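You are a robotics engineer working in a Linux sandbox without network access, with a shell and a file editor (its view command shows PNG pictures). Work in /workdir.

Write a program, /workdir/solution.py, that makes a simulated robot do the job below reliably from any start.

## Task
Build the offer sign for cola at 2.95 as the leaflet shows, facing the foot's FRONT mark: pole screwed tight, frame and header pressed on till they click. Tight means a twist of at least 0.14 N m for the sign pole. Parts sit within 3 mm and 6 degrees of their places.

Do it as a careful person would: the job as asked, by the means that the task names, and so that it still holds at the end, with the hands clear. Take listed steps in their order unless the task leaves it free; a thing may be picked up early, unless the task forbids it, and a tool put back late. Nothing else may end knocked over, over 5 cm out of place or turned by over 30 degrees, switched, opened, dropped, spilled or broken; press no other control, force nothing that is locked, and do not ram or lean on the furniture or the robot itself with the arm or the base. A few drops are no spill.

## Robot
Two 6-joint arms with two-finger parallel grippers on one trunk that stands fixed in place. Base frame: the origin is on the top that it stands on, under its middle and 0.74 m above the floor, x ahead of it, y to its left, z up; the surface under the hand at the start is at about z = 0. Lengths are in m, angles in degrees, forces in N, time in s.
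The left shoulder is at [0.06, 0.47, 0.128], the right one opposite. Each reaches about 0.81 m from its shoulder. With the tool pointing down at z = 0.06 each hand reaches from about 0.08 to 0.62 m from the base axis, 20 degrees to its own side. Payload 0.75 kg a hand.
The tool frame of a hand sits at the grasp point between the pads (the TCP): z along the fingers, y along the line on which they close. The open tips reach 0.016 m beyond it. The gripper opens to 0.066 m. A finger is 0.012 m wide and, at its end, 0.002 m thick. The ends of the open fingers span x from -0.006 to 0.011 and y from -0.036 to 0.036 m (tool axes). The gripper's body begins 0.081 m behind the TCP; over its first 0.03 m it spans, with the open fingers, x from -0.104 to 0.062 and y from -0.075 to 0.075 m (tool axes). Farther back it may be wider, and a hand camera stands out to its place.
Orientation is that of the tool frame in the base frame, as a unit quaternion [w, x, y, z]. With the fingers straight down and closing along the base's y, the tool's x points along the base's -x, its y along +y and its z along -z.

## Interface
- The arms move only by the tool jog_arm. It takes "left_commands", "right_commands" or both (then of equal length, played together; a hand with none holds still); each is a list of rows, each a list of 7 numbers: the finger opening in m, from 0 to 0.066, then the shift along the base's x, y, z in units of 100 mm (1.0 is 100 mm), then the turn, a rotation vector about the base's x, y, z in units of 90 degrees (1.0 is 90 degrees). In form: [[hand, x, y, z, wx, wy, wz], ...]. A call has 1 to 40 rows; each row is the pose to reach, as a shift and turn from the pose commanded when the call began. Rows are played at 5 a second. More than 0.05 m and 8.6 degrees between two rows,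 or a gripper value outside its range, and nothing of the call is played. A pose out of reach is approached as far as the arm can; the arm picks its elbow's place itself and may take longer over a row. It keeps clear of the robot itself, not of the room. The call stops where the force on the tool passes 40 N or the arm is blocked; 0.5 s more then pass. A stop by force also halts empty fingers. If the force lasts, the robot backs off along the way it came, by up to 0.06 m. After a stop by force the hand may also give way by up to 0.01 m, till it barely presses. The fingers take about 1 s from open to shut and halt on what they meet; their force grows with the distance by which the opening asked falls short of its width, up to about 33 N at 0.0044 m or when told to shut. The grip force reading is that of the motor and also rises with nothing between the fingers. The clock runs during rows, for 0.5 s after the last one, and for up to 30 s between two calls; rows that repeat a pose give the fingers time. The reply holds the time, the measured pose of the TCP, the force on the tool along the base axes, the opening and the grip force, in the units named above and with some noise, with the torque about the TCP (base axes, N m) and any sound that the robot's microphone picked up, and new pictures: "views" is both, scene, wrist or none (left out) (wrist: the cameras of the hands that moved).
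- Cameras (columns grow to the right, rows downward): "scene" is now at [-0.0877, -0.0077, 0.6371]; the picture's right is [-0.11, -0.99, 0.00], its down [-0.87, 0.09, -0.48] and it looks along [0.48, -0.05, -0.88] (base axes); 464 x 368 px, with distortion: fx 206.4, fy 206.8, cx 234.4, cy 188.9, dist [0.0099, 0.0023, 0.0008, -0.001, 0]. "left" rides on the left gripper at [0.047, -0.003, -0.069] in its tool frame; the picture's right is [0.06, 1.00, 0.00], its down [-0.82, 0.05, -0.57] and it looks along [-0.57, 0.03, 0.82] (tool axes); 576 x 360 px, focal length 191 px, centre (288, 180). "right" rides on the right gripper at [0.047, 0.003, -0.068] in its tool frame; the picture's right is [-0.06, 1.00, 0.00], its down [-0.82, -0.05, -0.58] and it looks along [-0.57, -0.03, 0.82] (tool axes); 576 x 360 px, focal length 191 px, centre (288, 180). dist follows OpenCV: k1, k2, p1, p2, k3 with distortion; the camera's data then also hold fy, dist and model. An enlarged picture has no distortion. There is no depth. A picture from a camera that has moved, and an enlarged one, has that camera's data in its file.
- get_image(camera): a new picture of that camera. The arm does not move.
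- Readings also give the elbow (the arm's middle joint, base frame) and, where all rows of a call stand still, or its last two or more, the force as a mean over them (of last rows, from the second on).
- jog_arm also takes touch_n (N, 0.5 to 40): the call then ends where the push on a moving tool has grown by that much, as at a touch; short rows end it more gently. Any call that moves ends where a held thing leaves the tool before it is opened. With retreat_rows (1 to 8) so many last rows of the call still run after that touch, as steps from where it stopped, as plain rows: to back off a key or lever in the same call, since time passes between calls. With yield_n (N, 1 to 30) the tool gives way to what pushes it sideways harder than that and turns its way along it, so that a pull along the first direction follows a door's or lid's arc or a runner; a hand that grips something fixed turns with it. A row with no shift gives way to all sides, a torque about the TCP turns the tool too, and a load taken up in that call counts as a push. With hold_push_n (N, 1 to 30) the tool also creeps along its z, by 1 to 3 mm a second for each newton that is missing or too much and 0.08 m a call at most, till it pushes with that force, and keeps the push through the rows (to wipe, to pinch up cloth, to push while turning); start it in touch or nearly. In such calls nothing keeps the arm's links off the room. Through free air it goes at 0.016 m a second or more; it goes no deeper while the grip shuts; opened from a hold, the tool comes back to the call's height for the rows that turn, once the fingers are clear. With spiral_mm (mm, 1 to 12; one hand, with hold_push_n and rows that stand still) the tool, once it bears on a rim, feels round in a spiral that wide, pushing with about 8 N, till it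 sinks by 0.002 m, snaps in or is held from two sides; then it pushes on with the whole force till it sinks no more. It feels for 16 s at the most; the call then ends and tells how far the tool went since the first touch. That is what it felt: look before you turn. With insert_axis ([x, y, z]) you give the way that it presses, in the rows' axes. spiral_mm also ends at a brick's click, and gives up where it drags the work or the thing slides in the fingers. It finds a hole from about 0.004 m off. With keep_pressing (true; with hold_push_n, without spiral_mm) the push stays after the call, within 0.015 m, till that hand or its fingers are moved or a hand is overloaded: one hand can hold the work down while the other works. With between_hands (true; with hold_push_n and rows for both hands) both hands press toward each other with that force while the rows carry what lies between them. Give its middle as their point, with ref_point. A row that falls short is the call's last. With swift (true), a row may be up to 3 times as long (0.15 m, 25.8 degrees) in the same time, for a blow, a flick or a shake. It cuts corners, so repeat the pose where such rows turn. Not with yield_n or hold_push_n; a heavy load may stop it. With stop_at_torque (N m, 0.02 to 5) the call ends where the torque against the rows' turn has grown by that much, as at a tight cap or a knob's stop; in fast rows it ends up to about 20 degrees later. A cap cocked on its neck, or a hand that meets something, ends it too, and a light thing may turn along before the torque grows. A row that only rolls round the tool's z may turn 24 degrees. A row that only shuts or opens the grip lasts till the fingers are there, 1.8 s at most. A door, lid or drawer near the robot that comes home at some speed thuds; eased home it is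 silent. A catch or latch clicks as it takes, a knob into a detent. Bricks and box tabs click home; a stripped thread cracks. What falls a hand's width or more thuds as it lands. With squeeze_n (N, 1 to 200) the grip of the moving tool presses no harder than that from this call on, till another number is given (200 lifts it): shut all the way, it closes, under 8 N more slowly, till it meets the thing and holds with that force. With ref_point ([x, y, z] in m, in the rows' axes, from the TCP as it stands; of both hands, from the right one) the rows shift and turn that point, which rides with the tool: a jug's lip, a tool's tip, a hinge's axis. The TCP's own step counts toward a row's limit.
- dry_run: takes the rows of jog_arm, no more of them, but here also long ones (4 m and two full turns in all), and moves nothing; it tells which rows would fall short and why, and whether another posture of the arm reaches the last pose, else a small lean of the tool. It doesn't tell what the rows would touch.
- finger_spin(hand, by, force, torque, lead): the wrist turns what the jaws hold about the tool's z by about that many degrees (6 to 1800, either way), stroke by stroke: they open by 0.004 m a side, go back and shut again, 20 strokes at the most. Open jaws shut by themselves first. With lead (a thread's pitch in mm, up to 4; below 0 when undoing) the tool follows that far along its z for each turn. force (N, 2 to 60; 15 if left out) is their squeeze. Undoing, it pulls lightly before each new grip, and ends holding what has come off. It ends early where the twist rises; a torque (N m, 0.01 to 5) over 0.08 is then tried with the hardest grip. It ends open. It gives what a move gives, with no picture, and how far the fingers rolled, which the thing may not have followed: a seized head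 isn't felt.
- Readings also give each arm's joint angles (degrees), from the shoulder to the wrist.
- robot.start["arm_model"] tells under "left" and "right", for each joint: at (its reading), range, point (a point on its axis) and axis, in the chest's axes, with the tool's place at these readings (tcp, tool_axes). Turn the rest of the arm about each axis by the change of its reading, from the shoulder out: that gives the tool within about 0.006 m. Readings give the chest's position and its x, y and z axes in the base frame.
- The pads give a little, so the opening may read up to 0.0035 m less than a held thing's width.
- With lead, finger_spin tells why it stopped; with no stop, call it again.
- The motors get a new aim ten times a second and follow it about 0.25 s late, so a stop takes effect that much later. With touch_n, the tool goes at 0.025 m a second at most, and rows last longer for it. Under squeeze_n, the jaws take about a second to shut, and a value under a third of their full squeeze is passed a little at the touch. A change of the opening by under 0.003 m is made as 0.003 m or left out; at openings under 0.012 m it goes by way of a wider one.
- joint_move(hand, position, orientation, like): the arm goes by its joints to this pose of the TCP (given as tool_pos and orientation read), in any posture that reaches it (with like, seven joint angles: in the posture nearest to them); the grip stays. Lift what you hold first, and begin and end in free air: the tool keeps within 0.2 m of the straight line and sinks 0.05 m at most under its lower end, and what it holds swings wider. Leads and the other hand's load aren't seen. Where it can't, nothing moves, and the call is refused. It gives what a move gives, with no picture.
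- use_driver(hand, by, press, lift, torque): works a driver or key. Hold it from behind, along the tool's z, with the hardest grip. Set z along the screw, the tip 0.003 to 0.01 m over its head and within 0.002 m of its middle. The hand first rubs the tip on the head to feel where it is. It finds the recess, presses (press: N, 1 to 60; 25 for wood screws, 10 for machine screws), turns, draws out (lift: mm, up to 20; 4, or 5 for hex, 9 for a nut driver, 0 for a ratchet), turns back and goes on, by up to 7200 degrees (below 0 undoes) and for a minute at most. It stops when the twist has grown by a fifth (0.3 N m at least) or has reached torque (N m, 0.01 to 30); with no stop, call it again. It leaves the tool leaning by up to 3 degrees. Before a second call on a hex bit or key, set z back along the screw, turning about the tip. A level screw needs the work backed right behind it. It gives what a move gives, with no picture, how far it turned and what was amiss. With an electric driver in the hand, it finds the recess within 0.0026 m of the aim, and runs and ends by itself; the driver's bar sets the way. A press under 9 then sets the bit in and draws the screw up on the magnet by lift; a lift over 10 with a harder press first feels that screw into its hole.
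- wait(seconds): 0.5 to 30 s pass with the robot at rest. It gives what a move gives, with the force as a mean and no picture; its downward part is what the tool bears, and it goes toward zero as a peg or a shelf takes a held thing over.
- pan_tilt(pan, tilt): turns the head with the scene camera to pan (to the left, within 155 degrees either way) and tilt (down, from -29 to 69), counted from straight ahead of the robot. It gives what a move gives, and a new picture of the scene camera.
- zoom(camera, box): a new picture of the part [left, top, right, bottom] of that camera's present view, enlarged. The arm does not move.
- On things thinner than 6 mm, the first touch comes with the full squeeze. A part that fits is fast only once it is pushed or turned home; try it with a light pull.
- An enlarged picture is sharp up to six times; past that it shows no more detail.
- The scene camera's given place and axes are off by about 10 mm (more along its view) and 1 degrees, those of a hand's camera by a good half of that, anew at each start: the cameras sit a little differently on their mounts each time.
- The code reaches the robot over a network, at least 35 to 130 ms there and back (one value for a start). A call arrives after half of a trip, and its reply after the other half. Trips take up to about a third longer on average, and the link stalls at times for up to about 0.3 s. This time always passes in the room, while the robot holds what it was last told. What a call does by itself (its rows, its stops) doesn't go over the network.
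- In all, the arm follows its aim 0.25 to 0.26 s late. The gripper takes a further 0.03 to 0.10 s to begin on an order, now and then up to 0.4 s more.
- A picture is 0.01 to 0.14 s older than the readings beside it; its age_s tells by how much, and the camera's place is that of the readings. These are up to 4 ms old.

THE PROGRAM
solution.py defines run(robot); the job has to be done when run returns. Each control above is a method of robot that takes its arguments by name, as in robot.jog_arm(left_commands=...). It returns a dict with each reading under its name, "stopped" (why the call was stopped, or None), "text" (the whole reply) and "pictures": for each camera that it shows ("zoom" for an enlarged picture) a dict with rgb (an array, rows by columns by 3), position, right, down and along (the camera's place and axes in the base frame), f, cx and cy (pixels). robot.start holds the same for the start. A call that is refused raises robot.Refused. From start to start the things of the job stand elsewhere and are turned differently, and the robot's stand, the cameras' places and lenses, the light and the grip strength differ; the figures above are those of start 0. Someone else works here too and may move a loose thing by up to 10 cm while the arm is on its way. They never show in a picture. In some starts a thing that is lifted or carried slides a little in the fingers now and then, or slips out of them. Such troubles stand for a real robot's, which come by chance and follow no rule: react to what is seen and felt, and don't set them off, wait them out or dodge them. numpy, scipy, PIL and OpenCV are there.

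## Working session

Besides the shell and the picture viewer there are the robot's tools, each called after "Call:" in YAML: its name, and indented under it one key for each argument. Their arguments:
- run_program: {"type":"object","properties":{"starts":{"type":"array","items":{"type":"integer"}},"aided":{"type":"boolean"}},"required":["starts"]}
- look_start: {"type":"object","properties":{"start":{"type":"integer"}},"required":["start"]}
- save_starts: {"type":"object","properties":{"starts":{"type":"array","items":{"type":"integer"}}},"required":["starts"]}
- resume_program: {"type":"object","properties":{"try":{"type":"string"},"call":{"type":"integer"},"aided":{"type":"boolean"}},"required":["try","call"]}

Start 0 reads:
t: 0.0
left_tool_pos: [0.3965, 0.4689, 0.2529]
left_orientation: [-0.007, 0.001, 1.0, 0.001]
left_force: [-0.4, 0.2, -0.3]
left_torque: [0.02, 0.02, 0.0]
left_width: 0.0659
left_finger_force: 0.1
left_joint angles: [0.2, -3.7, 0.0, 89.6, -0.1, 95.0, 0.0]
left_elbow: [0.1, 0.47, 0.4311]
right_tool_pos: [0.3414, -0.3182, 0.2579]
right_orientation: [-0.005, -0.001, 1.0, -0.004]
right_force: [-0.3, 0.6, -0.1]
right_torque: [0.02, 0.0, 0.01]
right_width: 0.0659
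right_finger_force: 0.1
right_joint angles: [28.4, -6.8, 0.0, 92.1, 0.0, 95.5, 28.2]
right_elbow: [0.0801, -0.4589, 0.4328]
chest position: [0.0, 0.0001, 0.128]
chest axes: [[1.0, -0.0002, 0.0], [0.0002, 1.0, 0.0], [0.0, 0.0, 1.0]]
head pan, tilt: [-6.1, 61.1]
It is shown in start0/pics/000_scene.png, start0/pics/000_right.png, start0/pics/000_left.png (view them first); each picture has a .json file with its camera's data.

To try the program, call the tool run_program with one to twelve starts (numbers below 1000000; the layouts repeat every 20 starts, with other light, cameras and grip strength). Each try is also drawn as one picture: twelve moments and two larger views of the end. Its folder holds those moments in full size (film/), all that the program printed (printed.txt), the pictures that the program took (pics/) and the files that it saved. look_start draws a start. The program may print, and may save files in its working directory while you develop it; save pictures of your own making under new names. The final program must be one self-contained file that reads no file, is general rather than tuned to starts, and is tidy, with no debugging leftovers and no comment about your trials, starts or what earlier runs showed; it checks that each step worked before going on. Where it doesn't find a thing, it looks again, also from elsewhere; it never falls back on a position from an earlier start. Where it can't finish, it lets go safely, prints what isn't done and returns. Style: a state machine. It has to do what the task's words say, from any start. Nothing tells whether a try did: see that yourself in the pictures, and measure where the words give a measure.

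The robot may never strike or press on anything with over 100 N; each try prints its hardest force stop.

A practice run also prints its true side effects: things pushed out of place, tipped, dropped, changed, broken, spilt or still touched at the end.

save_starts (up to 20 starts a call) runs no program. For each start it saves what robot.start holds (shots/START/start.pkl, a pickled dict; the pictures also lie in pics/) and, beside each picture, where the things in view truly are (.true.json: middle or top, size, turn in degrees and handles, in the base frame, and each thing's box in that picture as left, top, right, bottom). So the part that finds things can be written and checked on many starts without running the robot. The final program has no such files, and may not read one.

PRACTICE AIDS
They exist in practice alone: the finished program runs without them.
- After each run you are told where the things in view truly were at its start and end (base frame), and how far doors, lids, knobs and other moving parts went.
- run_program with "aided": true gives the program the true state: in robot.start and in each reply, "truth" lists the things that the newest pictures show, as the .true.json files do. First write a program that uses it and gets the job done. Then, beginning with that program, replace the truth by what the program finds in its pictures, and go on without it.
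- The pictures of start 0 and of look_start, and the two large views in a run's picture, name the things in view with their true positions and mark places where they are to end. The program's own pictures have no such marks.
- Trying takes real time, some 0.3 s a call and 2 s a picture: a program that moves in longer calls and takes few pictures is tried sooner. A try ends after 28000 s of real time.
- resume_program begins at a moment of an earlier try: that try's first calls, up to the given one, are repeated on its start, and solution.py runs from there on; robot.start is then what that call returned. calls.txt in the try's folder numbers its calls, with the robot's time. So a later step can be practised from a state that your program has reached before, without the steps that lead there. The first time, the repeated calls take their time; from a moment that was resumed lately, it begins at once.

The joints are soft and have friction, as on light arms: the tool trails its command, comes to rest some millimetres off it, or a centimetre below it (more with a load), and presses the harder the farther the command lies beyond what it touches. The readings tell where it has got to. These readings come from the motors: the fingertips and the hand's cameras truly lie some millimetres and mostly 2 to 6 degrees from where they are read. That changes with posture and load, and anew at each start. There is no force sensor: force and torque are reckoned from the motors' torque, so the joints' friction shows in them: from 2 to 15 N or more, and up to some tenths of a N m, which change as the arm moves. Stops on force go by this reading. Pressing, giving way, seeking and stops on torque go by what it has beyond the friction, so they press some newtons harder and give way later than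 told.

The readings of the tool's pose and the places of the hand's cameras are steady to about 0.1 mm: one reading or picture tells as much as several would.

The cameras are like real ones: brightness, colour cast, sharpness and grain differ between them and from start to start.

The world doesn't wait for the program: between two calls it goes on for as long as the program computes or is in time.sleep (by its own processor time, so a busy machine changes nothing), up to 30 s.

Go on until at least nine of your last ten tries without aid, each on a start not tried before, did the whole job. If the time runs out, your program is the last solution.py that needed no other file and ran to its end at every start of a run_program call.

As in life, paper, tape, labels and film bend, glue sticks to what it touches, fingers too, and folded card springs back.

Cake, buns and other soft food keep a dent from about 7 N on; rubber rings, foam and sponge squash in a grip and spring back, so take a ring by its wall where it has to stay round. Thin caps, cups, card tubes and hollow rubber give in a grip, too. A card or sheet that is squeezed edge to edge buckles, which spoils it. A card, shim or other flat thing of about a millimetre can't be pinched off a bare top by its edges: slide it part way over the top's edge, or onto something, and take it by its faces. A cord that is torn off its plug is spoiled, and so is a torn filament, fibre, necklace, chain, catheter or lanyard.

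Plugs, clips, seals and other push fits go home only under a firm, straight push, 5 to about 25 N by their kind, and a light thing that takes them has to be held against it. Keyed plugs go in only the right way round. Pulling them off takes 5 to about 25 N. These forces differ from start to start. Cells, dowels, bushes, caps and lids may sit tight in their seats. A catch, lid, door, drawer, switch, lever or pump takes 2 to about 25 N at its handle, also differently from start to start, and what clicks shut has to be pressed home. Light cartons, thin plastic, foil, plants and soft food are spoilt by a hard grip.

```bash
cd /workdir; ls -laR . | head -50; for f in start0/pics/*.json; do echo $f; cat $f; echo; done; nproc; free -g; python3 -V
```

```text
.:
total 16
drwxr-xr-x  4 agent agent 4096 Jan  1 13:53 .
drwxr-xr-x 22 root  root  4096 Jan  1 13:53 ..
drwxr-xr-x  2 agent agent 4096 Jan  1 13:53 pics
drwxr-xr-x  3 agent agent 4096 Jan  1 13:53 start0

./pics:
total 8
drwxr-xr-x 2 agent agent 4096 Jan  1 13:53 .
drwxr-xr-x 4 agent agent 4096 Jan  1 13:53 ..

./start0:
total 12
drwxr-xr-x 3 agent agent 4096 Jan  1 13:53 .
drwxr-xr-x 4 agent agent 4096 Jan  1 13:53 ..
drwxr-xr-x 2 agent agent 4096 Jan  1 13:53 pics

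./start0/pics:
total 820
drwxr-xr-x 2 agent agent   4096 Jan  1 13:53 .
drwxr-xr-x 3 agent agent   4096 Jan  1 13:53 ..
-rw-r--r-- 1 agent agent    197 Jan  1  1970 000_left.json
-rw-r--r-- 1 agent agent 275387 Jan  1  1970 000_left.png
-rw-r--r-- 1 agent agent    201 Jan  1  1970 000_right.json
-rw-r--r-- 1 agent agent 280952 Jan  1  1970 000_right.png
-rw-r--r-- 1 agent agent    276 Jan  1  1970 000_scene.json
-rw-r--r-- 1 agent agent 257233 Jan  1  1970 000_scene.png
start0/pics/000_left.json
{"position": [0.3506, 0.4657, 0.3218], "right": [-0.0579, 0.9983, 0.002], "down": [0.8259, 0.0468, 0.5619], "along": [0.5608, 0.0341, -0.8272], "f": 191.1, "cx": 288.0, "cy": 180.0, "age_s": 0.082}
start0/pics/000_right.json
{"position": [0.2954, -0.3157, 0.3264], "right": [0.0584, 0.9983, -0.0076], "down": [0.8234, -0.0439, 0.5657], "along": [0.5644, -0.0393, -0.8245], "f": 191.1, "cx": 288.0, "cy": 180.0, "age_s": 0.094}
start0/pics/000_scene.json
{"position": [-0.0877, -0.0077, 0.6371], "right": [-0.1062, -0.9943, 0.0], "down": [-0.8702, 0.093, -0.4838], "along": [0.481, -0.0514, -0.8752], "f": 206.4, "cx": 234.4, "cy": 188.9, "fy": 206.8, "dist": [0.0099, 0.0023, 0.0008, -0.001, 0], "model": "radial", "age_s": 0.112}
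2
               total        used        free      shared  buff/cache   available
Mem:               3           0           3           0           0           3
Swap:              0           0           0
Python 3.13.15
```

View /workdir/start0/pics/000_scene.png

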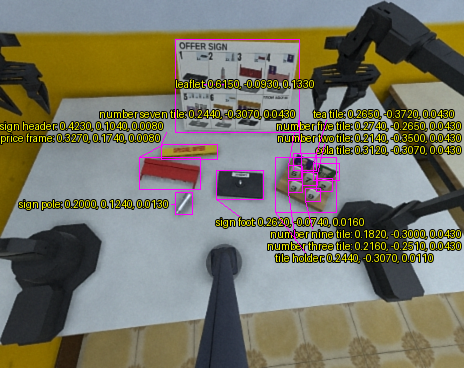

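View /workdir/start0/pics/000_right.png

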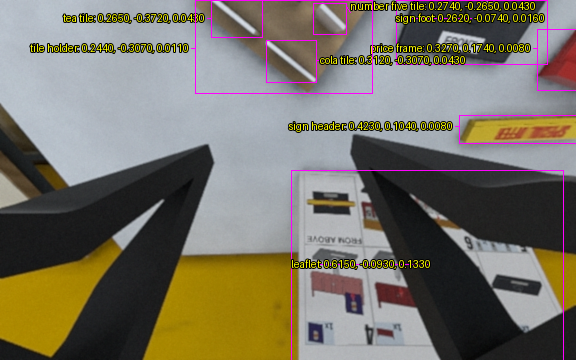

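View /workdir/start0/pics/000_left.png

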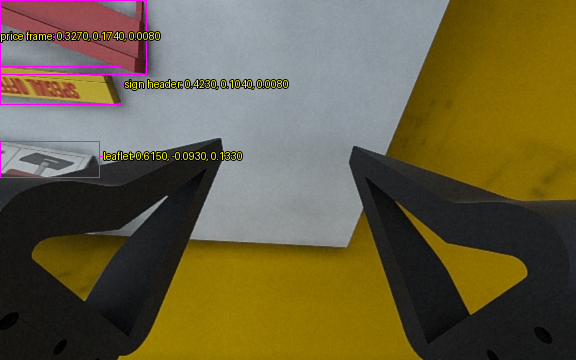

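Call:
save_starts:
  starts: [0,1,2,3,4,5,6,7,8,9,10,11,12,13,14,15,16,17,18,19]

```text
shots/0: start.pkl, pics/000_scene.true.json, pics/000_right.true.json, pics/000_left.true.json
shots/1: start.pkl, pics/000_scene.true.json, pics/000_right.true.json, pics/000_left.true.json
shots/2: start.pkl, pics/000_scene.true.json, pics/000_right.true.json, pics/000_left.true.json
shots/3: start.pkl, pics/000_scene.true.json, pics/000_right.true.json, pics/000_left.true.json
shots/4: start.pkl, pics/000_scene.true.json, pics/000_right.true.json, pics/000_left.true.json
shots/5: start.pkl, pics/000_scene.true.json, pics/000_right.true.json, pics/000_left.true.json
shots/6: start.pkl, pics/000_scene.true.json, pics/000_right.true.json, pics/000_left.true.json
shots/7: start.pkl, pics/000_scene.true.json, pics/000_right.true.json, pics/000_left.true.json
shots/8: start.pkl, pics/000_scene.true.json, pics/000_right.true.json, pics/000_left.true.json
shots/9: start.pkl, pics/000_scene.true.json, pics/000_right.true.json, pics/000_left.true.json
shots/10: start.pkl, pics/000_scene.true.json, pics/000_right.true.json, pics/000_left.true.json
shots/11: start.pkl, pics/000_scene.true.json, pics/000_right.true.json, pics/000_left.true.json
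shots/12: start.pkl, pics/000_scene.true.json, pics/000_right.true.json, pics/000_left.true.json
shots/13: start.pkl, pics/000_scene.true.json, pics/000_right.true.json, pics/000_left.true.json
shots/14: start.pkl, pics/000_scene.true.json, pics/000_right.true.json, pics/000_left.true.json
shots/15: start.pkl, pics/000_scene.true.json, pics/000_right.true.json, pics/000_left.true.json
shots/16: start.pkl, pics/000_scene.true.json, pics/000_right.true.json, pics/000_left.true.json
shots/17: start.pkl, pics/000_scene.true.json, pics/000_right.true.json, pics/000_left.true.json
shots/18: start.pkl, pics/000_scene.true.json, pics/000_right.true.json, pics/000_left.true.json
shots/19: start.pkl, pics/000_scene.true.json, pics/000_right.true.json, pics/000_left.true.json
```

```bash
cd /workdir; cat > solution.py <<'EOF'
import numpy as np, pickle
from PIL import Image
def run(robot):
    s = robot.start
    print({k:(v if k not in('pictures',) else list(v)) for k,v in s.items()})
    for i,box in enumerate([[170,35,305,140],[172,40,240,92],[235,40,303,92],[172,84,240,136],[235,84,303,136],[130,135,230,215],[205,155,275,210],[270,145,347,215]]):
        r = robot.zoom(camera='scene', box=box)
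        p = r['pictures']['zoom']
        print({k:v for k,v in p.items() if k!='rgb'}, p['rgb'].shape)
        print(r['text'])
        Image.fromarray(p['rgb']).save(f'z{i}.png')
    print([m for m in dir(robot) if not m.startswith('_')])
EOF
```

```text
(no output)
```

Call:
run_program:
  starts: [0]
  aided: true

```text
start 0: the program ran to its end; ended at 2 s after 8 calls; force stops 0; side effects: none; picture: runs/002_start0/film.png
truly, at the start (base frame, m): sign foot middle [0.262, -0.074, 0.016], turned 81.0 degrees; cola tile middle [0.312, -0.307, 0.043], turned -126.0 degrees; number two tile middle [0.214, -0.35, 0.043], turned -126.0 degrees; number nine tile middle [0.182, -0.3, 0.043], turned -126.0 degrees; number five tile middle [0.274, -0.265, 0.043], turned -126.0 degrees; sign pole middle [0.2, 0.124, 0.013], turned 146.0 degrees; price frame middle [0.327, 0.174, 0.008], turned -105.0 degrees; sign header middle [0.423, 0.104, 0.008], turned 91.0 degrees; tea tile middle [0.265, -0.372, 0.043], turned -126.0 degrees; number seven tile middle [0.244, -0.307, 0.043], turned -126.0 degrees; number three tile middle [0.216, -0.251, 0.043], turned -126.0 degrees; tile holder middle [0.244, -0.307, 0.011], turned -126.0 degrees; leaflet middle [0.615, -0.093, 0.133], turned -96.0 degrees
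truly, at the end (base frame, m): sign foot middle [0.262, -0.074, 0.016], turned 81.0 degrees; cola tile middle [0.312, -0.307, 0.043], turned -126.0 degrees; number two tile middle [0.214, -0.35, 0.043], turned -126.0 degrees; number nine tile middle [0.182, -0.3, 0.043], turned -126.0 degrees; number five tile middle [0.274, -0.265, 0.043], turned -126.0 degrees; sign pole middle [0.2, 0.124, 0.013], turned 146.0 degrees; price frame middle [0.327, 0.174, 0.008], turned -105.0 degrees; sign header middle [0.423, 0.104, 0.008], turned 91.0 degrees; tea tile middle [0.265, -0.372, 0.043], turned -126.0 degrees; number seven tile middle [0.244, -0.307, 0.043], turned -126.0 degrees; number three tile middle [0.216, -0.251, 0.043], turned -126.0 degrees; tile holder middle [0.244, -0.307, 0.011], turned -126.0 degrees; leaflet middle [0.615, -0.093, 0.133], turned -96.0 degrees
ool_axes': [[-0.9999, -0.0018, 0.0104], [-0.0018, 1.0, -0.0065], [-0.0103, -0.0066, -0.9999]]}}}
{'position': array([-0.0877, -0.0077,  0.6371]), 'right': array([-0.106 , -0.9944,  0.    ]), 'down': array([-0.8703,  0.0928, -0.4838]), 'along': array([ 0.481 , -0.0513, -0.8752]), 'f': 710.3, 'cx': 220.9, 'cy': 533.7, 'age_s': 0.092} (374, 464, 3)
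3.44 times; it has an f, cx and cy of its own
{'position': array([-0.0877, -0.0077,  0.6371]), 'right': array([-0.106 , -0.9944,  0.    ]), 'down': array([-0.8703,  0.0928, -0.4838]), 'along': array([ 0.481 , -0.0513, -0.8752]), 'f': 1413.0, 'cx': 425.2, 'cy': 1023.7, 'age_s': 0.102} (374, 464, 3)
6.85 times; it has an f, cx and cy of its own
{'position': array([-0.0877, -0.0077,  0.6371]), 'right': array([-0.106 , -0.9944,  0.    ]), 'down': array([-0.8703,  0.0928, -0.4838]), 'along': array([ 0.481 , -0.0513, -0.8752]), 'f': 1411.3, 'cx': -4.5, 'cy': 1023.2, 'age_s': 0.103} (374, 464, 3)
6.84 times; it has an f, cx and cy of its own
{'position': array([-0.0877, -0.0077,  0.6371]), 'right': array([-0.106 , -0.9944,  0.    ]), 'down': array([-0.8703,  0.0928, -0.4838]), 'along': array([ 0.481 , -0.0513, -0.8752]), 'f': 1409.6, 'cx': 425.3, 'cy': 723.8, 'age_s': 0.081} (374, 464, 3)
6.83 times; it has an f, cx and cy of its own
{'position': array([-0.0877, -0.0077,  0.6371]), 'right': array([-0.106 , -0.9944,  0.    ]), 'down': array([-0.8703,  0.0928, -0.4838]), 'along': array([ 0.481 , -0.0513, -0.8752]), 'f': 1409.6, 'cx': -4.5, 'cy': 724.1, 'age_s': 0.091} (374, 464, 3)
6.83 times; it has an f, cx and cy of its own
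{'position': array([-0.0877, -0.0077,  0.6371]), 'right': array([-0.106 , -0.9944,  0.    ]), 'down': array([-0.8703,  0.0928, -0.4838]), 'along': array([ 0.481 , -0.0513, -0.8752]), 'f': 961.1, 'cx': 484.2, 'cy': 251.4, 'age_s': 0.092} (374, 464, 3)
4.66 times; it has an f, cx and cy of its own
{'position': array([-0.0877, -0.0077,  0.6371]), 'right': array([-0.106 , -0.9944,  0.    ]), 'down': array([-0.8703,  0.0928, -0.4838]), 'along': array([ 0.481 , -0.0513, -0.8752]), 'f': 1369.0, 'cx': 194.7, 'cy': 229.1, 'age_s': 0.112} (374, 464, 3)
6.63 times; it has an f, cx and cy of its own
{'position': array([-0.0877, -0.0077,  0.6371]), 'right': array([-0.106 , -0.9944,  0.    ]), 'down': array([-0.8703,  0.0928, -0.4838]), 'along': array([ 0.481 , -0.0513, -0.8752]), 'f': 1104.1, 'cx': -163.9, 'cy': 234.2, 'age_s': 0.08} (374, 464, 3)
5.35 times; it has an f, cx and cy of its own
['Refused', 'start']
```

```bash
cd /workdir; ls -R runs | head -60; cat runs/002_start0/printed.txt | head -c 9000; echo; cat shots/0/pics/000_scene.true.json
```

```text
runs:
002_start0

runs/002_start0:
calls.txt
film
film.png
pics
printed.txt
solution.py
z0.png
z1.png
z2.png
z3.png
z4.png
z5.png
z6.png
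z7.png

runs/002_start0/film:
00_0s.png
01_0s.png
02_0s.png
03_0s.png
04_0s.png
05_0s.png
06_2s.png
07_2s.png
08_2s.png
09_2s.png
10_2s.png
11_2s.png

runs/002_start0/pics:
000_left.json
000_left.png
000_right.json
000_right.png
000_scene.json
000_scene.png
001_zoom.json
001_zoom.png
002_zoom.json
002_zoom.png
003_zoom.json
003_zoom.png
004_zoom.json
004_zoom.png
005_zoom.json
005_zoom.png
006_zoom.json
006_zoom.png
007_zoom.json
007_zoom.png
008_zoom.json
008_zoom.png
{'stopped': None, 'text': 't: 0.0\nleft_tool_pos: [0.3965, 0.4689, 0.2529]\nleft_orientation: [-0.007, 0.001, 1.0, 0.001]\nleft_force: [-0.4, 0.2, -0.3]\nleft_torque: [0.02, 0.02, 0.0]\nleft_width: 0.0659\nleft_finger_force: 0.1\nleft_joint angles: [0.2, -3.7, 0.0, 89.6, -0.1, 95.0, 0.0]\nleft_elbow: [0.1, 0.47, 0.4311]\nright_tool_pos: [0.3414, -0.3182, 0.2579]\nright_orientation: [-0.005, -0.001, 1.0, -0.004]\nright_force: [-0.3, 0.6, -0.1]\nright_torque: [0.02, 0.0, 0.01]\nright_width: 0.0659\nright_finger_force: 0.1\nright_joint angles: [28.4, -6.8, 0.0, 92.1, 0.0, 95.5, 28.2]\nright_elbow: [0.0801, -0.4589, 0.4328]\nchest position: [0.0, 0.0001, 0.128]\nchest axes: [[1.0, -0.0002, 0.0], [0.0002, 1.0, 0.0], [0.0, 0.0, 1.0]]\nhead pan, tilt: [-6.1, 61.1]', 't': 0.0, 'left_tool_pos': [0.3965, 0.4689, 0.2529], 'left_orientation': [-0.007, 0.001, 1.0, 0.001], 'left_force': [-0.4, 0.2, -0.3], 'left_torque': [0.02, 0.02, 0.0], 'left_width': 0.0659, 'left_finger_force': 0.1, 'left_joint angles': [0.2, -3.7, 0.0, 89.6, -0.1, 95.0, 0.0], 'left_elbow': [0.1, 0.47, 0.4311], 'right_tool_pos': [0.3414, -0.3182, 0.2579], 'right_orientation': [-0.005, -0.001, 1.0, -0.004], 'right_force': [-0.3, 0.6, -0.1], 'right_torque': [0.02, 0.0, 0.01], 'right_width': 0.0659, 'right_finger_force': 0.1, 'right_joint angles': [28.4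, -6.8, 0.0, 92.1, 0.0, 95.5, 28.2], 'right_elbow': [0.0801, -0.4589, 0.4328], 'chest position': [0.0, 0.0001, 0.128], 'chest axes': [[1.0, -0.0002, 0.0], [0.0002, 1.0, 0.0], [0.0, 0.0, 1.0]], 'head pan, tilt': [-6.1, 61.1], 'truth': [{'name': 'sign foot', 'centre': [0.262, -0.074, 0.016], 'size': [0.16, 0.1, 0.031], 'yaw': 81.0, 'tilt': 0, 'foot_top_z': [0.0, 0.031]}, {'name': 'cola tile', 'centre': [0.312, -0.307, 0.043], 'size': [0.066, 0.004, 0.066], 'yaw': -126.0, 'tilt': 0, 'foot_top_z': [0.01, 0.076]}, {'name': 'number two tile', 'centre': [0.214, -0.35, 0.043], 'size': [0.032, 0.004, 0.066], 'yaw': -126.0, 'tilt': 0, 'foot_top_z': [0.01, 0.076]}, {'name': 'number nine tile', 'centre': [0.182, -0.3, 0.043], 'size': [0.032, 0.004, 0.066], 'yaw': -126.0, 'tilt': 0, 'foot_top_z': [0.01, 0.076]}, {'name': 'number five tile', 'centre': [0.274, -0.265, 0.043], 'size': [0.032, 0.004, 0.066], 'yaw': -126.0, 'tilt': 0, 'foot_top_z': [0.01, 0.076]}, {'name': 'sign pole', 'centre': [0.2, 0.124, 0.013], 'size': [0.029, 0.029, 0.074], 'yaw': 146.0, 'tilt': 95, 'foot_top_z': [-0.005, 0.03]}, {'name': 'price frame', 'centre': [0.327, 0.174, 0.008], 'size': [0.204, 0.024, 0.085], 'yaw': -105.0, 'tilt': 99, 'foot_top_z': [-0.01, 0.026]}, {'name': 'sign header', 'centre': [0.423, 0.104, 0.008], 'size': [0.212, 0.016, 0.038], 'yaw': 91.0, 'tilt': 90, 'foot_top_z': [0.0, 0.016]}, {'name': 'tea tile', 'centre': [0.265, -0.372, 0.043], 'size': [0.066, 0.004, 0.066], 'yaw': -126.0, 'tilt': 0, 'foot_top_z': [0.01, 0.076]}, {'name': 'number seven tile', 'centre': [0.244, -0.307, 0.043], 'size': [0.032, 0.004, 0.066], 'yaw': -126.0, 'tilt': 0, 'foot_top_z': [0.01, 0.076]}, {'name': 'number three tile', 'centre': [0.216, -0.251, 0.043], 'size': [0.032, 0.004, 0.066], 'yaw': -126.0, 'tilt':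 0, 'foot_top_z': [0.01, 0.076]}, {'name': 'tile holder', 'centre': [0.244, -0.307, 0.011], 'size': [0.17, 0.15, 0.022], 'yaw': -126.0, 'tilt': 0, 'foot_top_z': [0.0, 0.022]}, {'name': 'leaflet', 'centre': [0.615, -0.093, 0.133], 'size': [0.42, 0.193, 0.265], 'yaw': -96.0, 'tilt': 0, 'foot_top_z': [0.0, 0.265]}], 'pictures': ['scene', 'right', 'left'], 'arm_model': {'left': {'at': [0.2, -3.71, 0.0, 89.62, -0.08, 94.96, 0.05], 'range': [[-175.0, 175.0], [-104.0, 70.0], [0.0, 0.0], [2.0, 178.0], [-175.0, 175.0], [-105.0, 126.0], [-175.0, 175.0]], 'point': [[0.06, 0.47, -0.048], [0.06, 0.47, 0.0], [0.06, 0.47, 0.0], [0.1, 0.4699, 0.3033], [0.2995, 0.4691, 0.3175], [0.3992, 0.4688, 0.3247], [0.3976, 0.4689, 0.2199]], 'axis': [[0.0, 0.0, -1.0], [0.0036, 1.0, 0.0], [0.0, 0.0, 0.0], [0.0036, 1.0, 0.0], [-0.9974, 0.0035, -0.0713], [0.0035, 1.0, 0.0014], [0.0151, -0.0014, 0.9999]], 'slides': [False, False, False, False, False, False, False], 'tcp': [0.3963, 0.4691, 0.1249], 'tool_axes': [[-0.9999, 0.0018, 0.0144], [0.0018, 1.0, 0.0014], [-0.0144, 0.0014, -0.9999]]}, 'right': {'at': [28.37, -6.85, 0.0, 92.12, -0.03, 95.47, 28.22], 'range': [[-175.0, 175.0], [-104.0, 70.0], [0.0, 0.0], [2.0, 178.0], [-175.0, 175.0], [-105.0, 126.0], [-175.0, 175.0]], 'point': [[0.06, -0.47, -0.048], [0.06, -0.47, 0.0], [0.06, -0.47, 0.0], [0.0805, -0.4589, 0.305], [0.2559, -0.3642, 0.3215], [0.3436, -0.3169, 0.3297], [0.3425, -0.3175, 0.225]], 'axis': [[0.0, 0.0, 1.0], [-0.4751, 0.8799, 0.0], [0.0, 0.0, 0.0], [-0.4751, 0.8799, 0.0], [0.8769, 0.4735, 0.0824], [-0.4751, 0.88, -0.0005], [-0.0111, -0.0066, -0.9999]], 'slides': [False, False, False, False, False, False, False], 'tcp': [0.3415, -0.3182, 0.13], 'tool_axes': [[-0.9999, -0.0018, 0.0104], [-0.0018, 1.0, -0.0065], [-0.0103, -0.0066, -0.9999]]}}}
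{'position': array([-0.0877, -0.0077,  0.6371]), 'right': array([-0.106 , -0.9944,  0.    ]), 'down': array([-0.8703,  0.0928, -0.4838]), 'along': array([ 0.481 , -0.0513, -0.8752]), 'f': 710.3, 'cx': 220.9, 'cy': 533.7, 'age_s': 0.092} (374, 464, 3)
3.44 times; it has an f, cx and cy of its own
{'position': array([-0.0877, -0.0077,  0.6371]), 'right': array([-0.106 , -0.9944,  0.    ]), 'down': array([-0.8703,  0.0928, -0.4838]), 'along': array([ 0.481 , -0.0513, -0.8752]), 'f': 1413.0, 'cx': 425.2, 'cy': 1023.7, 'age_s': 0.102} (374, 464, 3)
6.85 times; it has an f, cx and cy of its own
{'position': array([-0.0877, -0.0077,  0.6371]), 'right': array([-0.106 , -0.9944,  0.    ]), 'down': array([-0.8703,  0.0928, -0.4838]), 'along': array([ 0.481 , -0.0513, -0.8752]), 'f': 1411.3, 'cx': -4.5, 'cy': 1023.2, 'age_s': 0.103} (374, 464, 3)
6.84 times; it has an f, cx and cy of its own
{'position': array([-0.0877, -0.0077,  0.6371]), 'right': array([-0.106 , -0.9944,  0.    ]), 'down': array([-0.8703,  0.0928, -0.4838]), 'along': array([ 0.481 , -0.0513, -0.8752]), 'f': 1409.6, 'cx': 425.3, 'cy': 723.8, 'age_s': 0.081} (374, 464, 3)
6.83 times; it has an f, cx and cy of its own
{'position': array([-0.0877, -0.0077,  0.6371]), 'right': array([-0.106 , -0.9944,  0.    ]), 'down': array([-0.8703,  0.0928, -0.4838]), 'along': array([ 0.481 , -0.0513, -0.8752]), 'f': 1409.6, 'cx': -4.5, 'cy': 724.1, 'age_s': 0.091} (374, 464, 3)
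6.83 times; it has an f, cx and cy of its own
{'position': array([-0.0877, -0.0077,  0.6371]), 'right': array([-0.106 , -0.9944,  0.    ]), 'down': array([-0.8703,  0.0928, -0.4838]), 'along': array([ 0.481 , -0.0513, -0.8752]), 'f': 961.1, 'cx': 484.2, 'cy': 251.4, 'age_s': 0.092} (374, 464, 3)
4.66 times; it has an f, cx and cy of its own
{'position': array([-0.0877, -0.0077,  0.6371]), 'right': array([-0.106 , -0.9944,  0.    ]), 'down': array([-0.8703,  0.0928, -0.4838]), 'along': array([ 0.481 , -0.0513, -0.8752]), 'f': 1369.0, 'cx': 194.7, 'cy': 229.1, 'age_s': 0.112} (374, 464, 3)
6.63 times; it has an f, cx and cy of its own
{'position': array([-0.0877, -0.0077,  0.6371]), 'right': array([-0.106 , -0.9944,  0.    ]), 'down': array([-0.8703,  0.0928, -0.4838]), 'along': array([ 0.481 , -0.0513, -0.8752]), 'f': 1104.1, 'cx': -163.9, 'cy': 234.2, 'age_s': 0.08} (374, 464, 3)
5.35 times; it has an f, cx and cy of its own
['Refused', 'start']

{"time_s": 0.0, "things": [{"name": "sign foot", "centre": [0.262, -0.074, 0.016], "size": [0.16, 0.1, 0.031], "yaw": 81.0, "tilt": 0, "foot_top_z": [0.0, 0.031], "box": [216, 170, 263, 199]}, {"name": "cola tile", "centre": [0.312, -0.307, 0.043], "size": [0.066, 0.004, 0.066], "yaw": -126.0, "tilt": 0, "foot_top_z": [0.01, 0.076], "box": [293, 153, 316, 170]}, {"name": "number two tile", "centre": [0.214, -0.35, 0.043], "size": [0.032, 0.004, 0.066], "yaw": -126.0, "tilt": 0, "foot_top_z": [0.01, 0.076], "box": [316, 178, 332, 191]}, {"name": "number nine tile", "centre": [0.182, -0.3, 0.043], "size": [0.032, 0.004, 0.066], "yaw": -126.0, "tilt": 0, "foot_top_z": [0.01, 0.076], "box": [305, 188, 320, 201]}, {"name": "number five tile", "centre": [0.274, -0.265, 0.043], "size": [0.032, 0.004, 0.066], "yaw": -126.0, "tilt": 0, "foot_top_z":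 [0.01, 0.076], "box": [288, 165, 301, 178]}, {"name": "sign pole", "centre": [0.2, 0.124, 0.013], "size": [0.029, 0.029, 0.074], "yaw": 146.0, "tilt": 95, "foot_top_z": [-0.005, 0.03], "box": [175, 192, 192, 214]}, {"name": "price frame", "centre": [0.327, 0.174, 0.008], "size": [0.204, 0.024, 0.085], "yaw": -105.0, "tilt": 99, "foot_top_z": [-0.01, 0.026], "box": [139, 157, 200, 189]}, {"name": "sign header", "centre": [0.423, 0.104, 0.008], "size": [0.212, 0.016, 0.038], "yaw": 91.0, "tilt": 90, "foot_top_z": [0.0, 0.016], "box": [161, 144, 217, 159]}, {"name": "tea tile", "centre": [0.265, -0.372, 0.043], "size": [0.066, 0.004, 0.066], "yaw": -126.0, "tilt": 0, "foot_top_z": [0.01, 0.076], "box": [313, 163, 339, 180]}, {"name": "number seven tile", "centre": [0.244, -0.307, 0.043], "size": [0.032, 0.004, 0.066], "yaw": -126.0, "tilt": 0, "foot_top_z": [0.01, 0.076], "box": [302, 172, 317, 185]}, {"name": "number three tile", "centre": [0.216, -0.251, 0.043], "size": [0.032, 0.004, 0.066], "yaw": -126.0, "tilt": 0, "foot_top_z": [0.01, 0.076], "box": [288, 180, 302, 192]}, {"name": "tile holder", "centre": [0.244, -0.307, 0.011], "size": [0.17, 0.15, 0.022], "yaw": -126.0, "tilt": 0, "foot_top_z": [0.0, 0.022], "box": [275, 157, 336, 212]}, {"name": "leaflet", "centre": [0.615, -0.093, 0.133], "size": [0.42, 0.193, 0.265], "yaw": -96.0, "tilt": 0, "foot_top_z": [0.0, 0.265], "box": [175, 39, 299, 132]}]}
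```

```bash
cd /workdir/runs/002_start0; python3 -c "
from PIL import Image
ims=[Image.open(f'z{i}.png') for i in range(8)]
W=Image.new('RGB',(928,748))
for k,i in enumerate([1,2,3,4]): W.paste(ims[i],((k%2)*464,(k//2)*374))
W.resize((1856,1496),Image.LANCZOS).save('/workdir/pics/leaf.png')
W=Image.new('RGB',(928,748))
for k,i in enumerate([0,5,6,7]): W.paste(ims[i],((k%2)*464,(k//2)*374))
W.resize((1856,1496),Image.LANCZOS).save('/workdir/pics/parts.png')
"
```

```text
(no output)
```

View /workdir/pics/leaf.png

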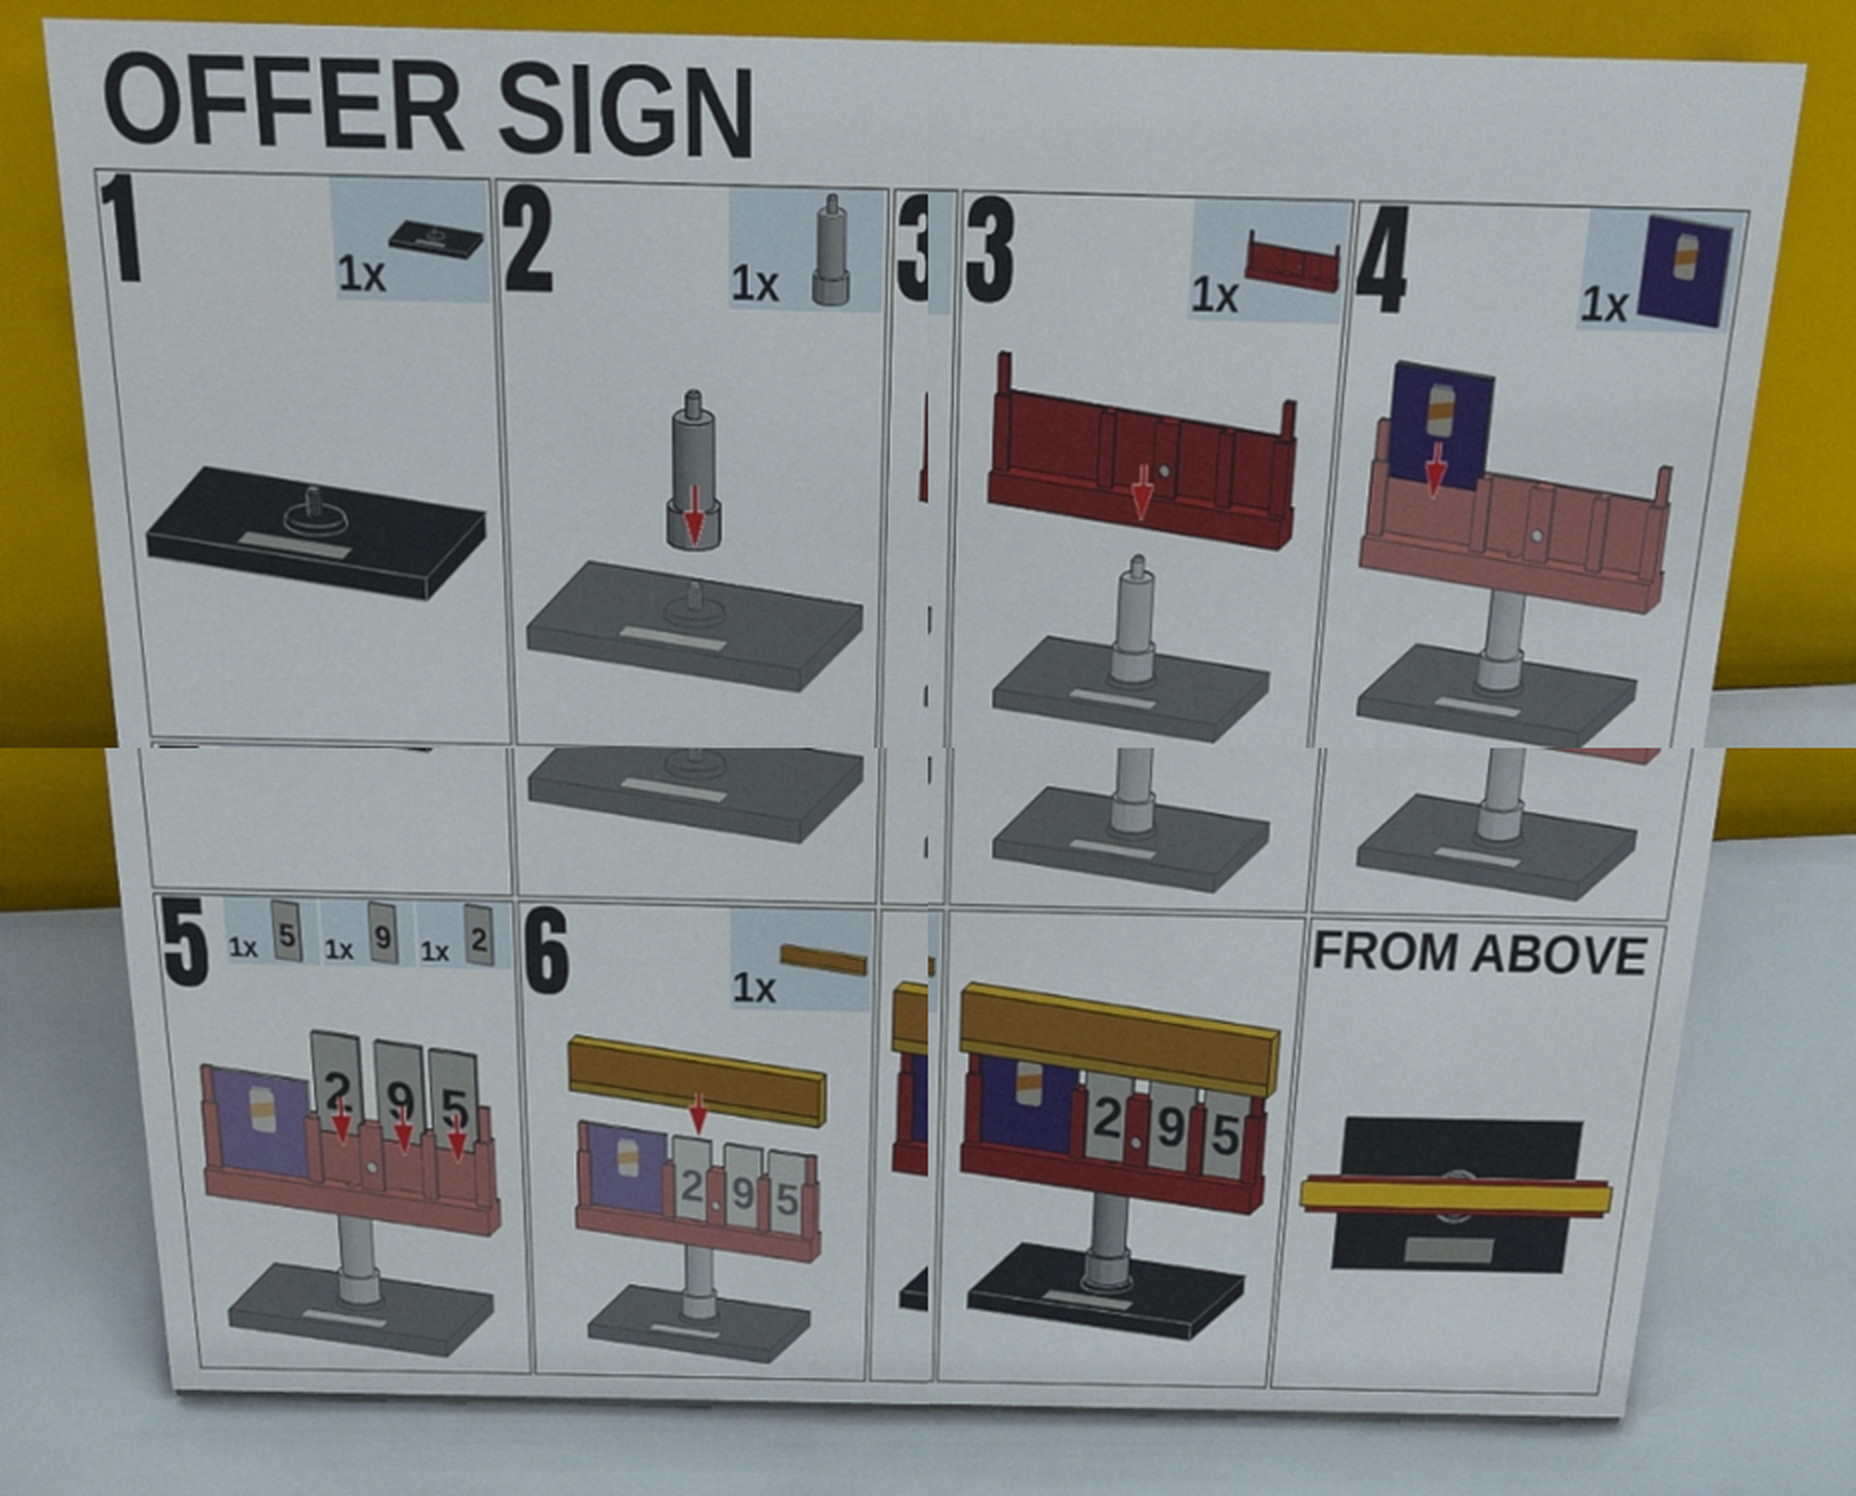

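View /workdir/pics/parts.png

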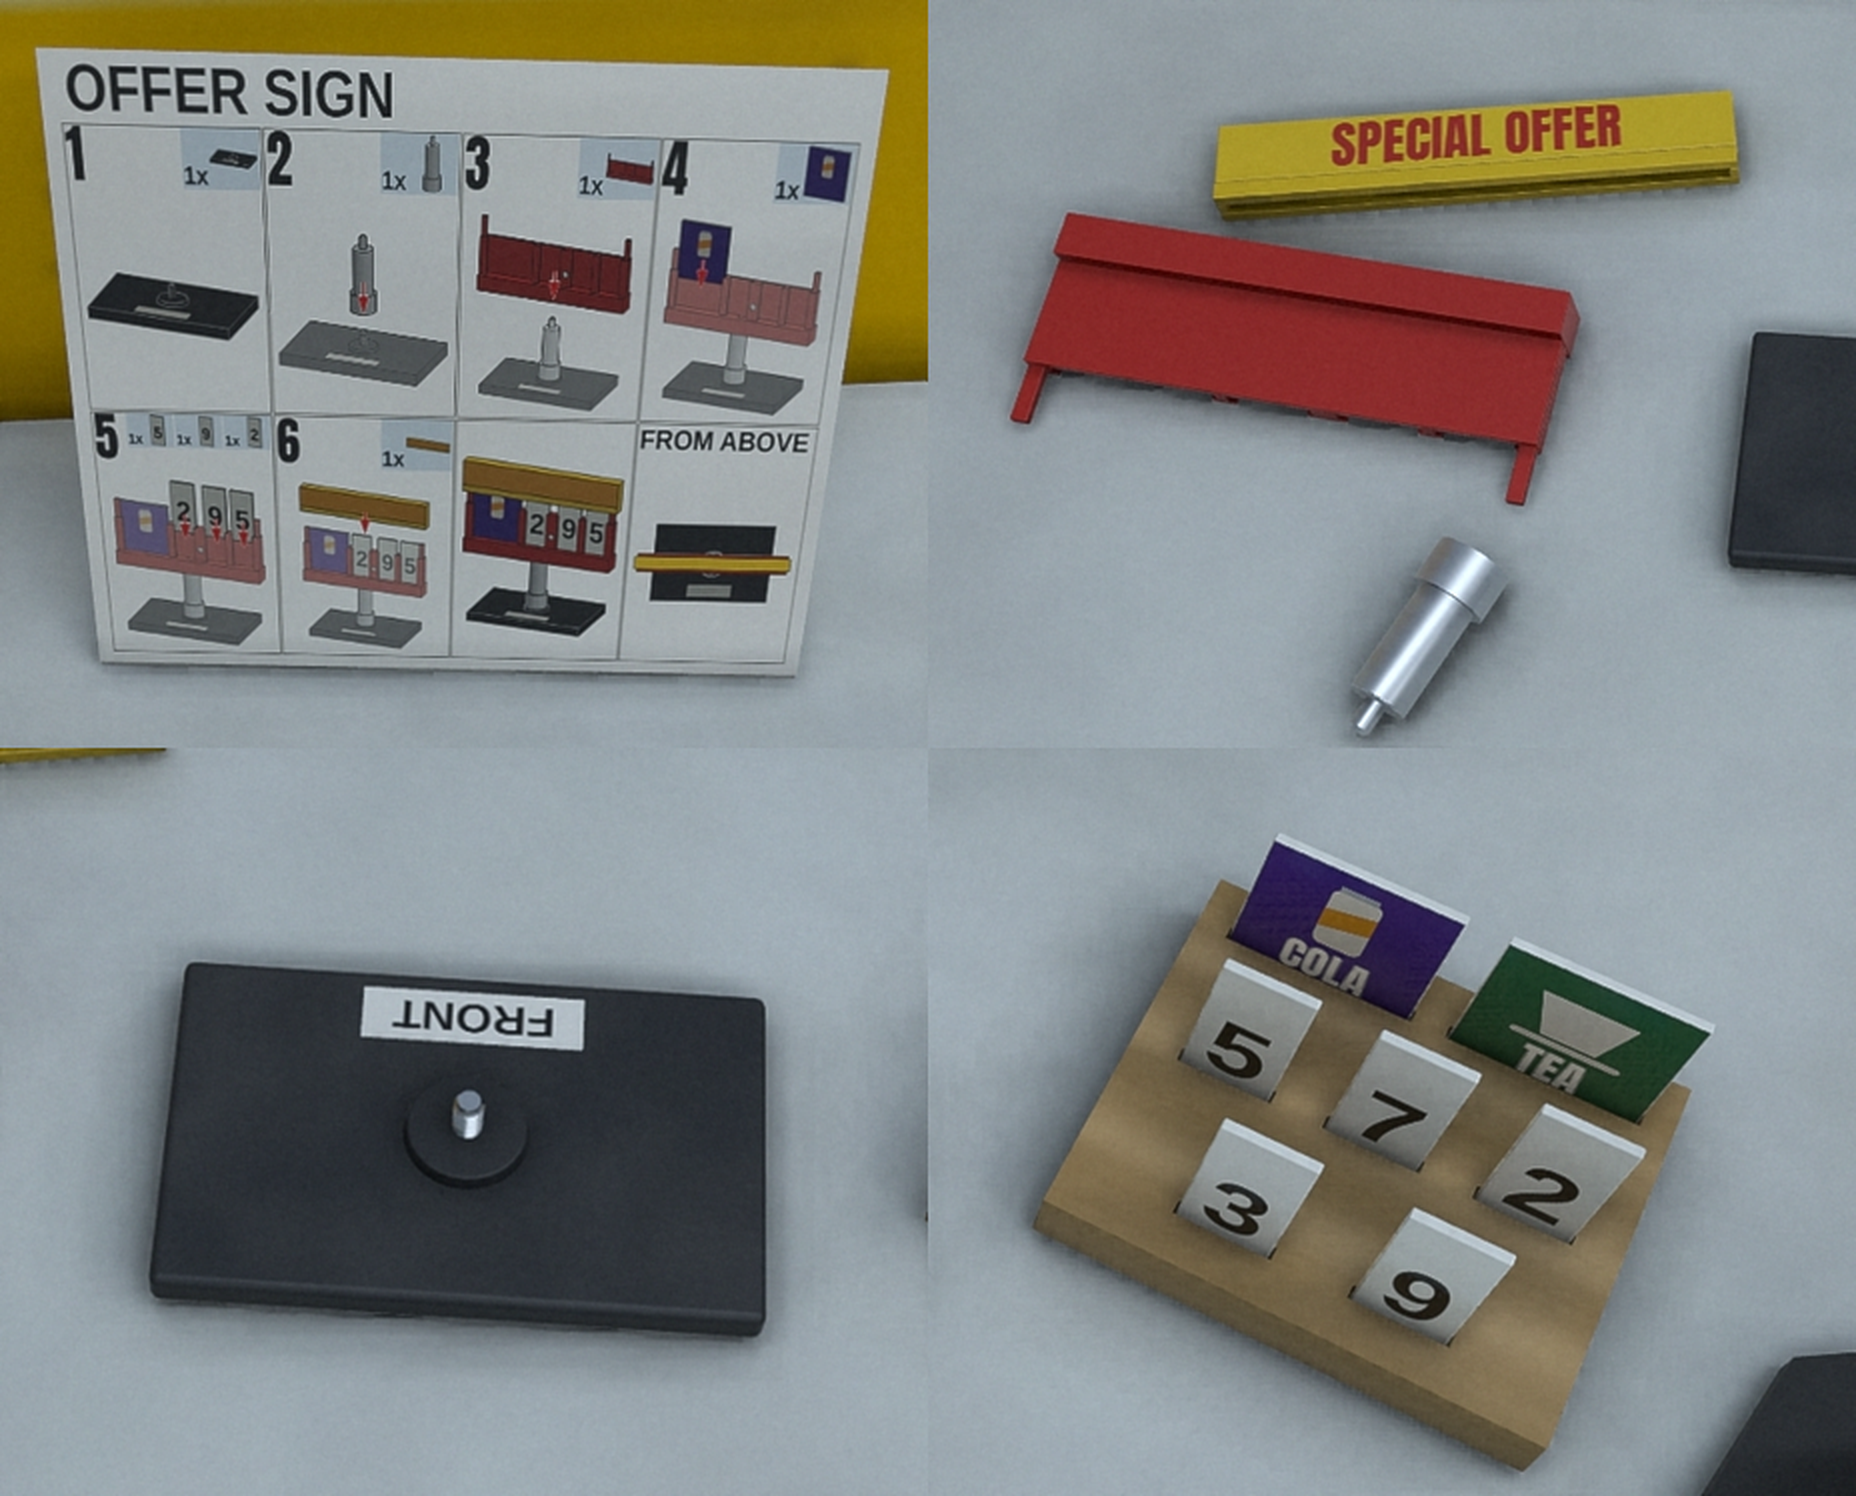

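View /workdir/runs/002_start0/film.png

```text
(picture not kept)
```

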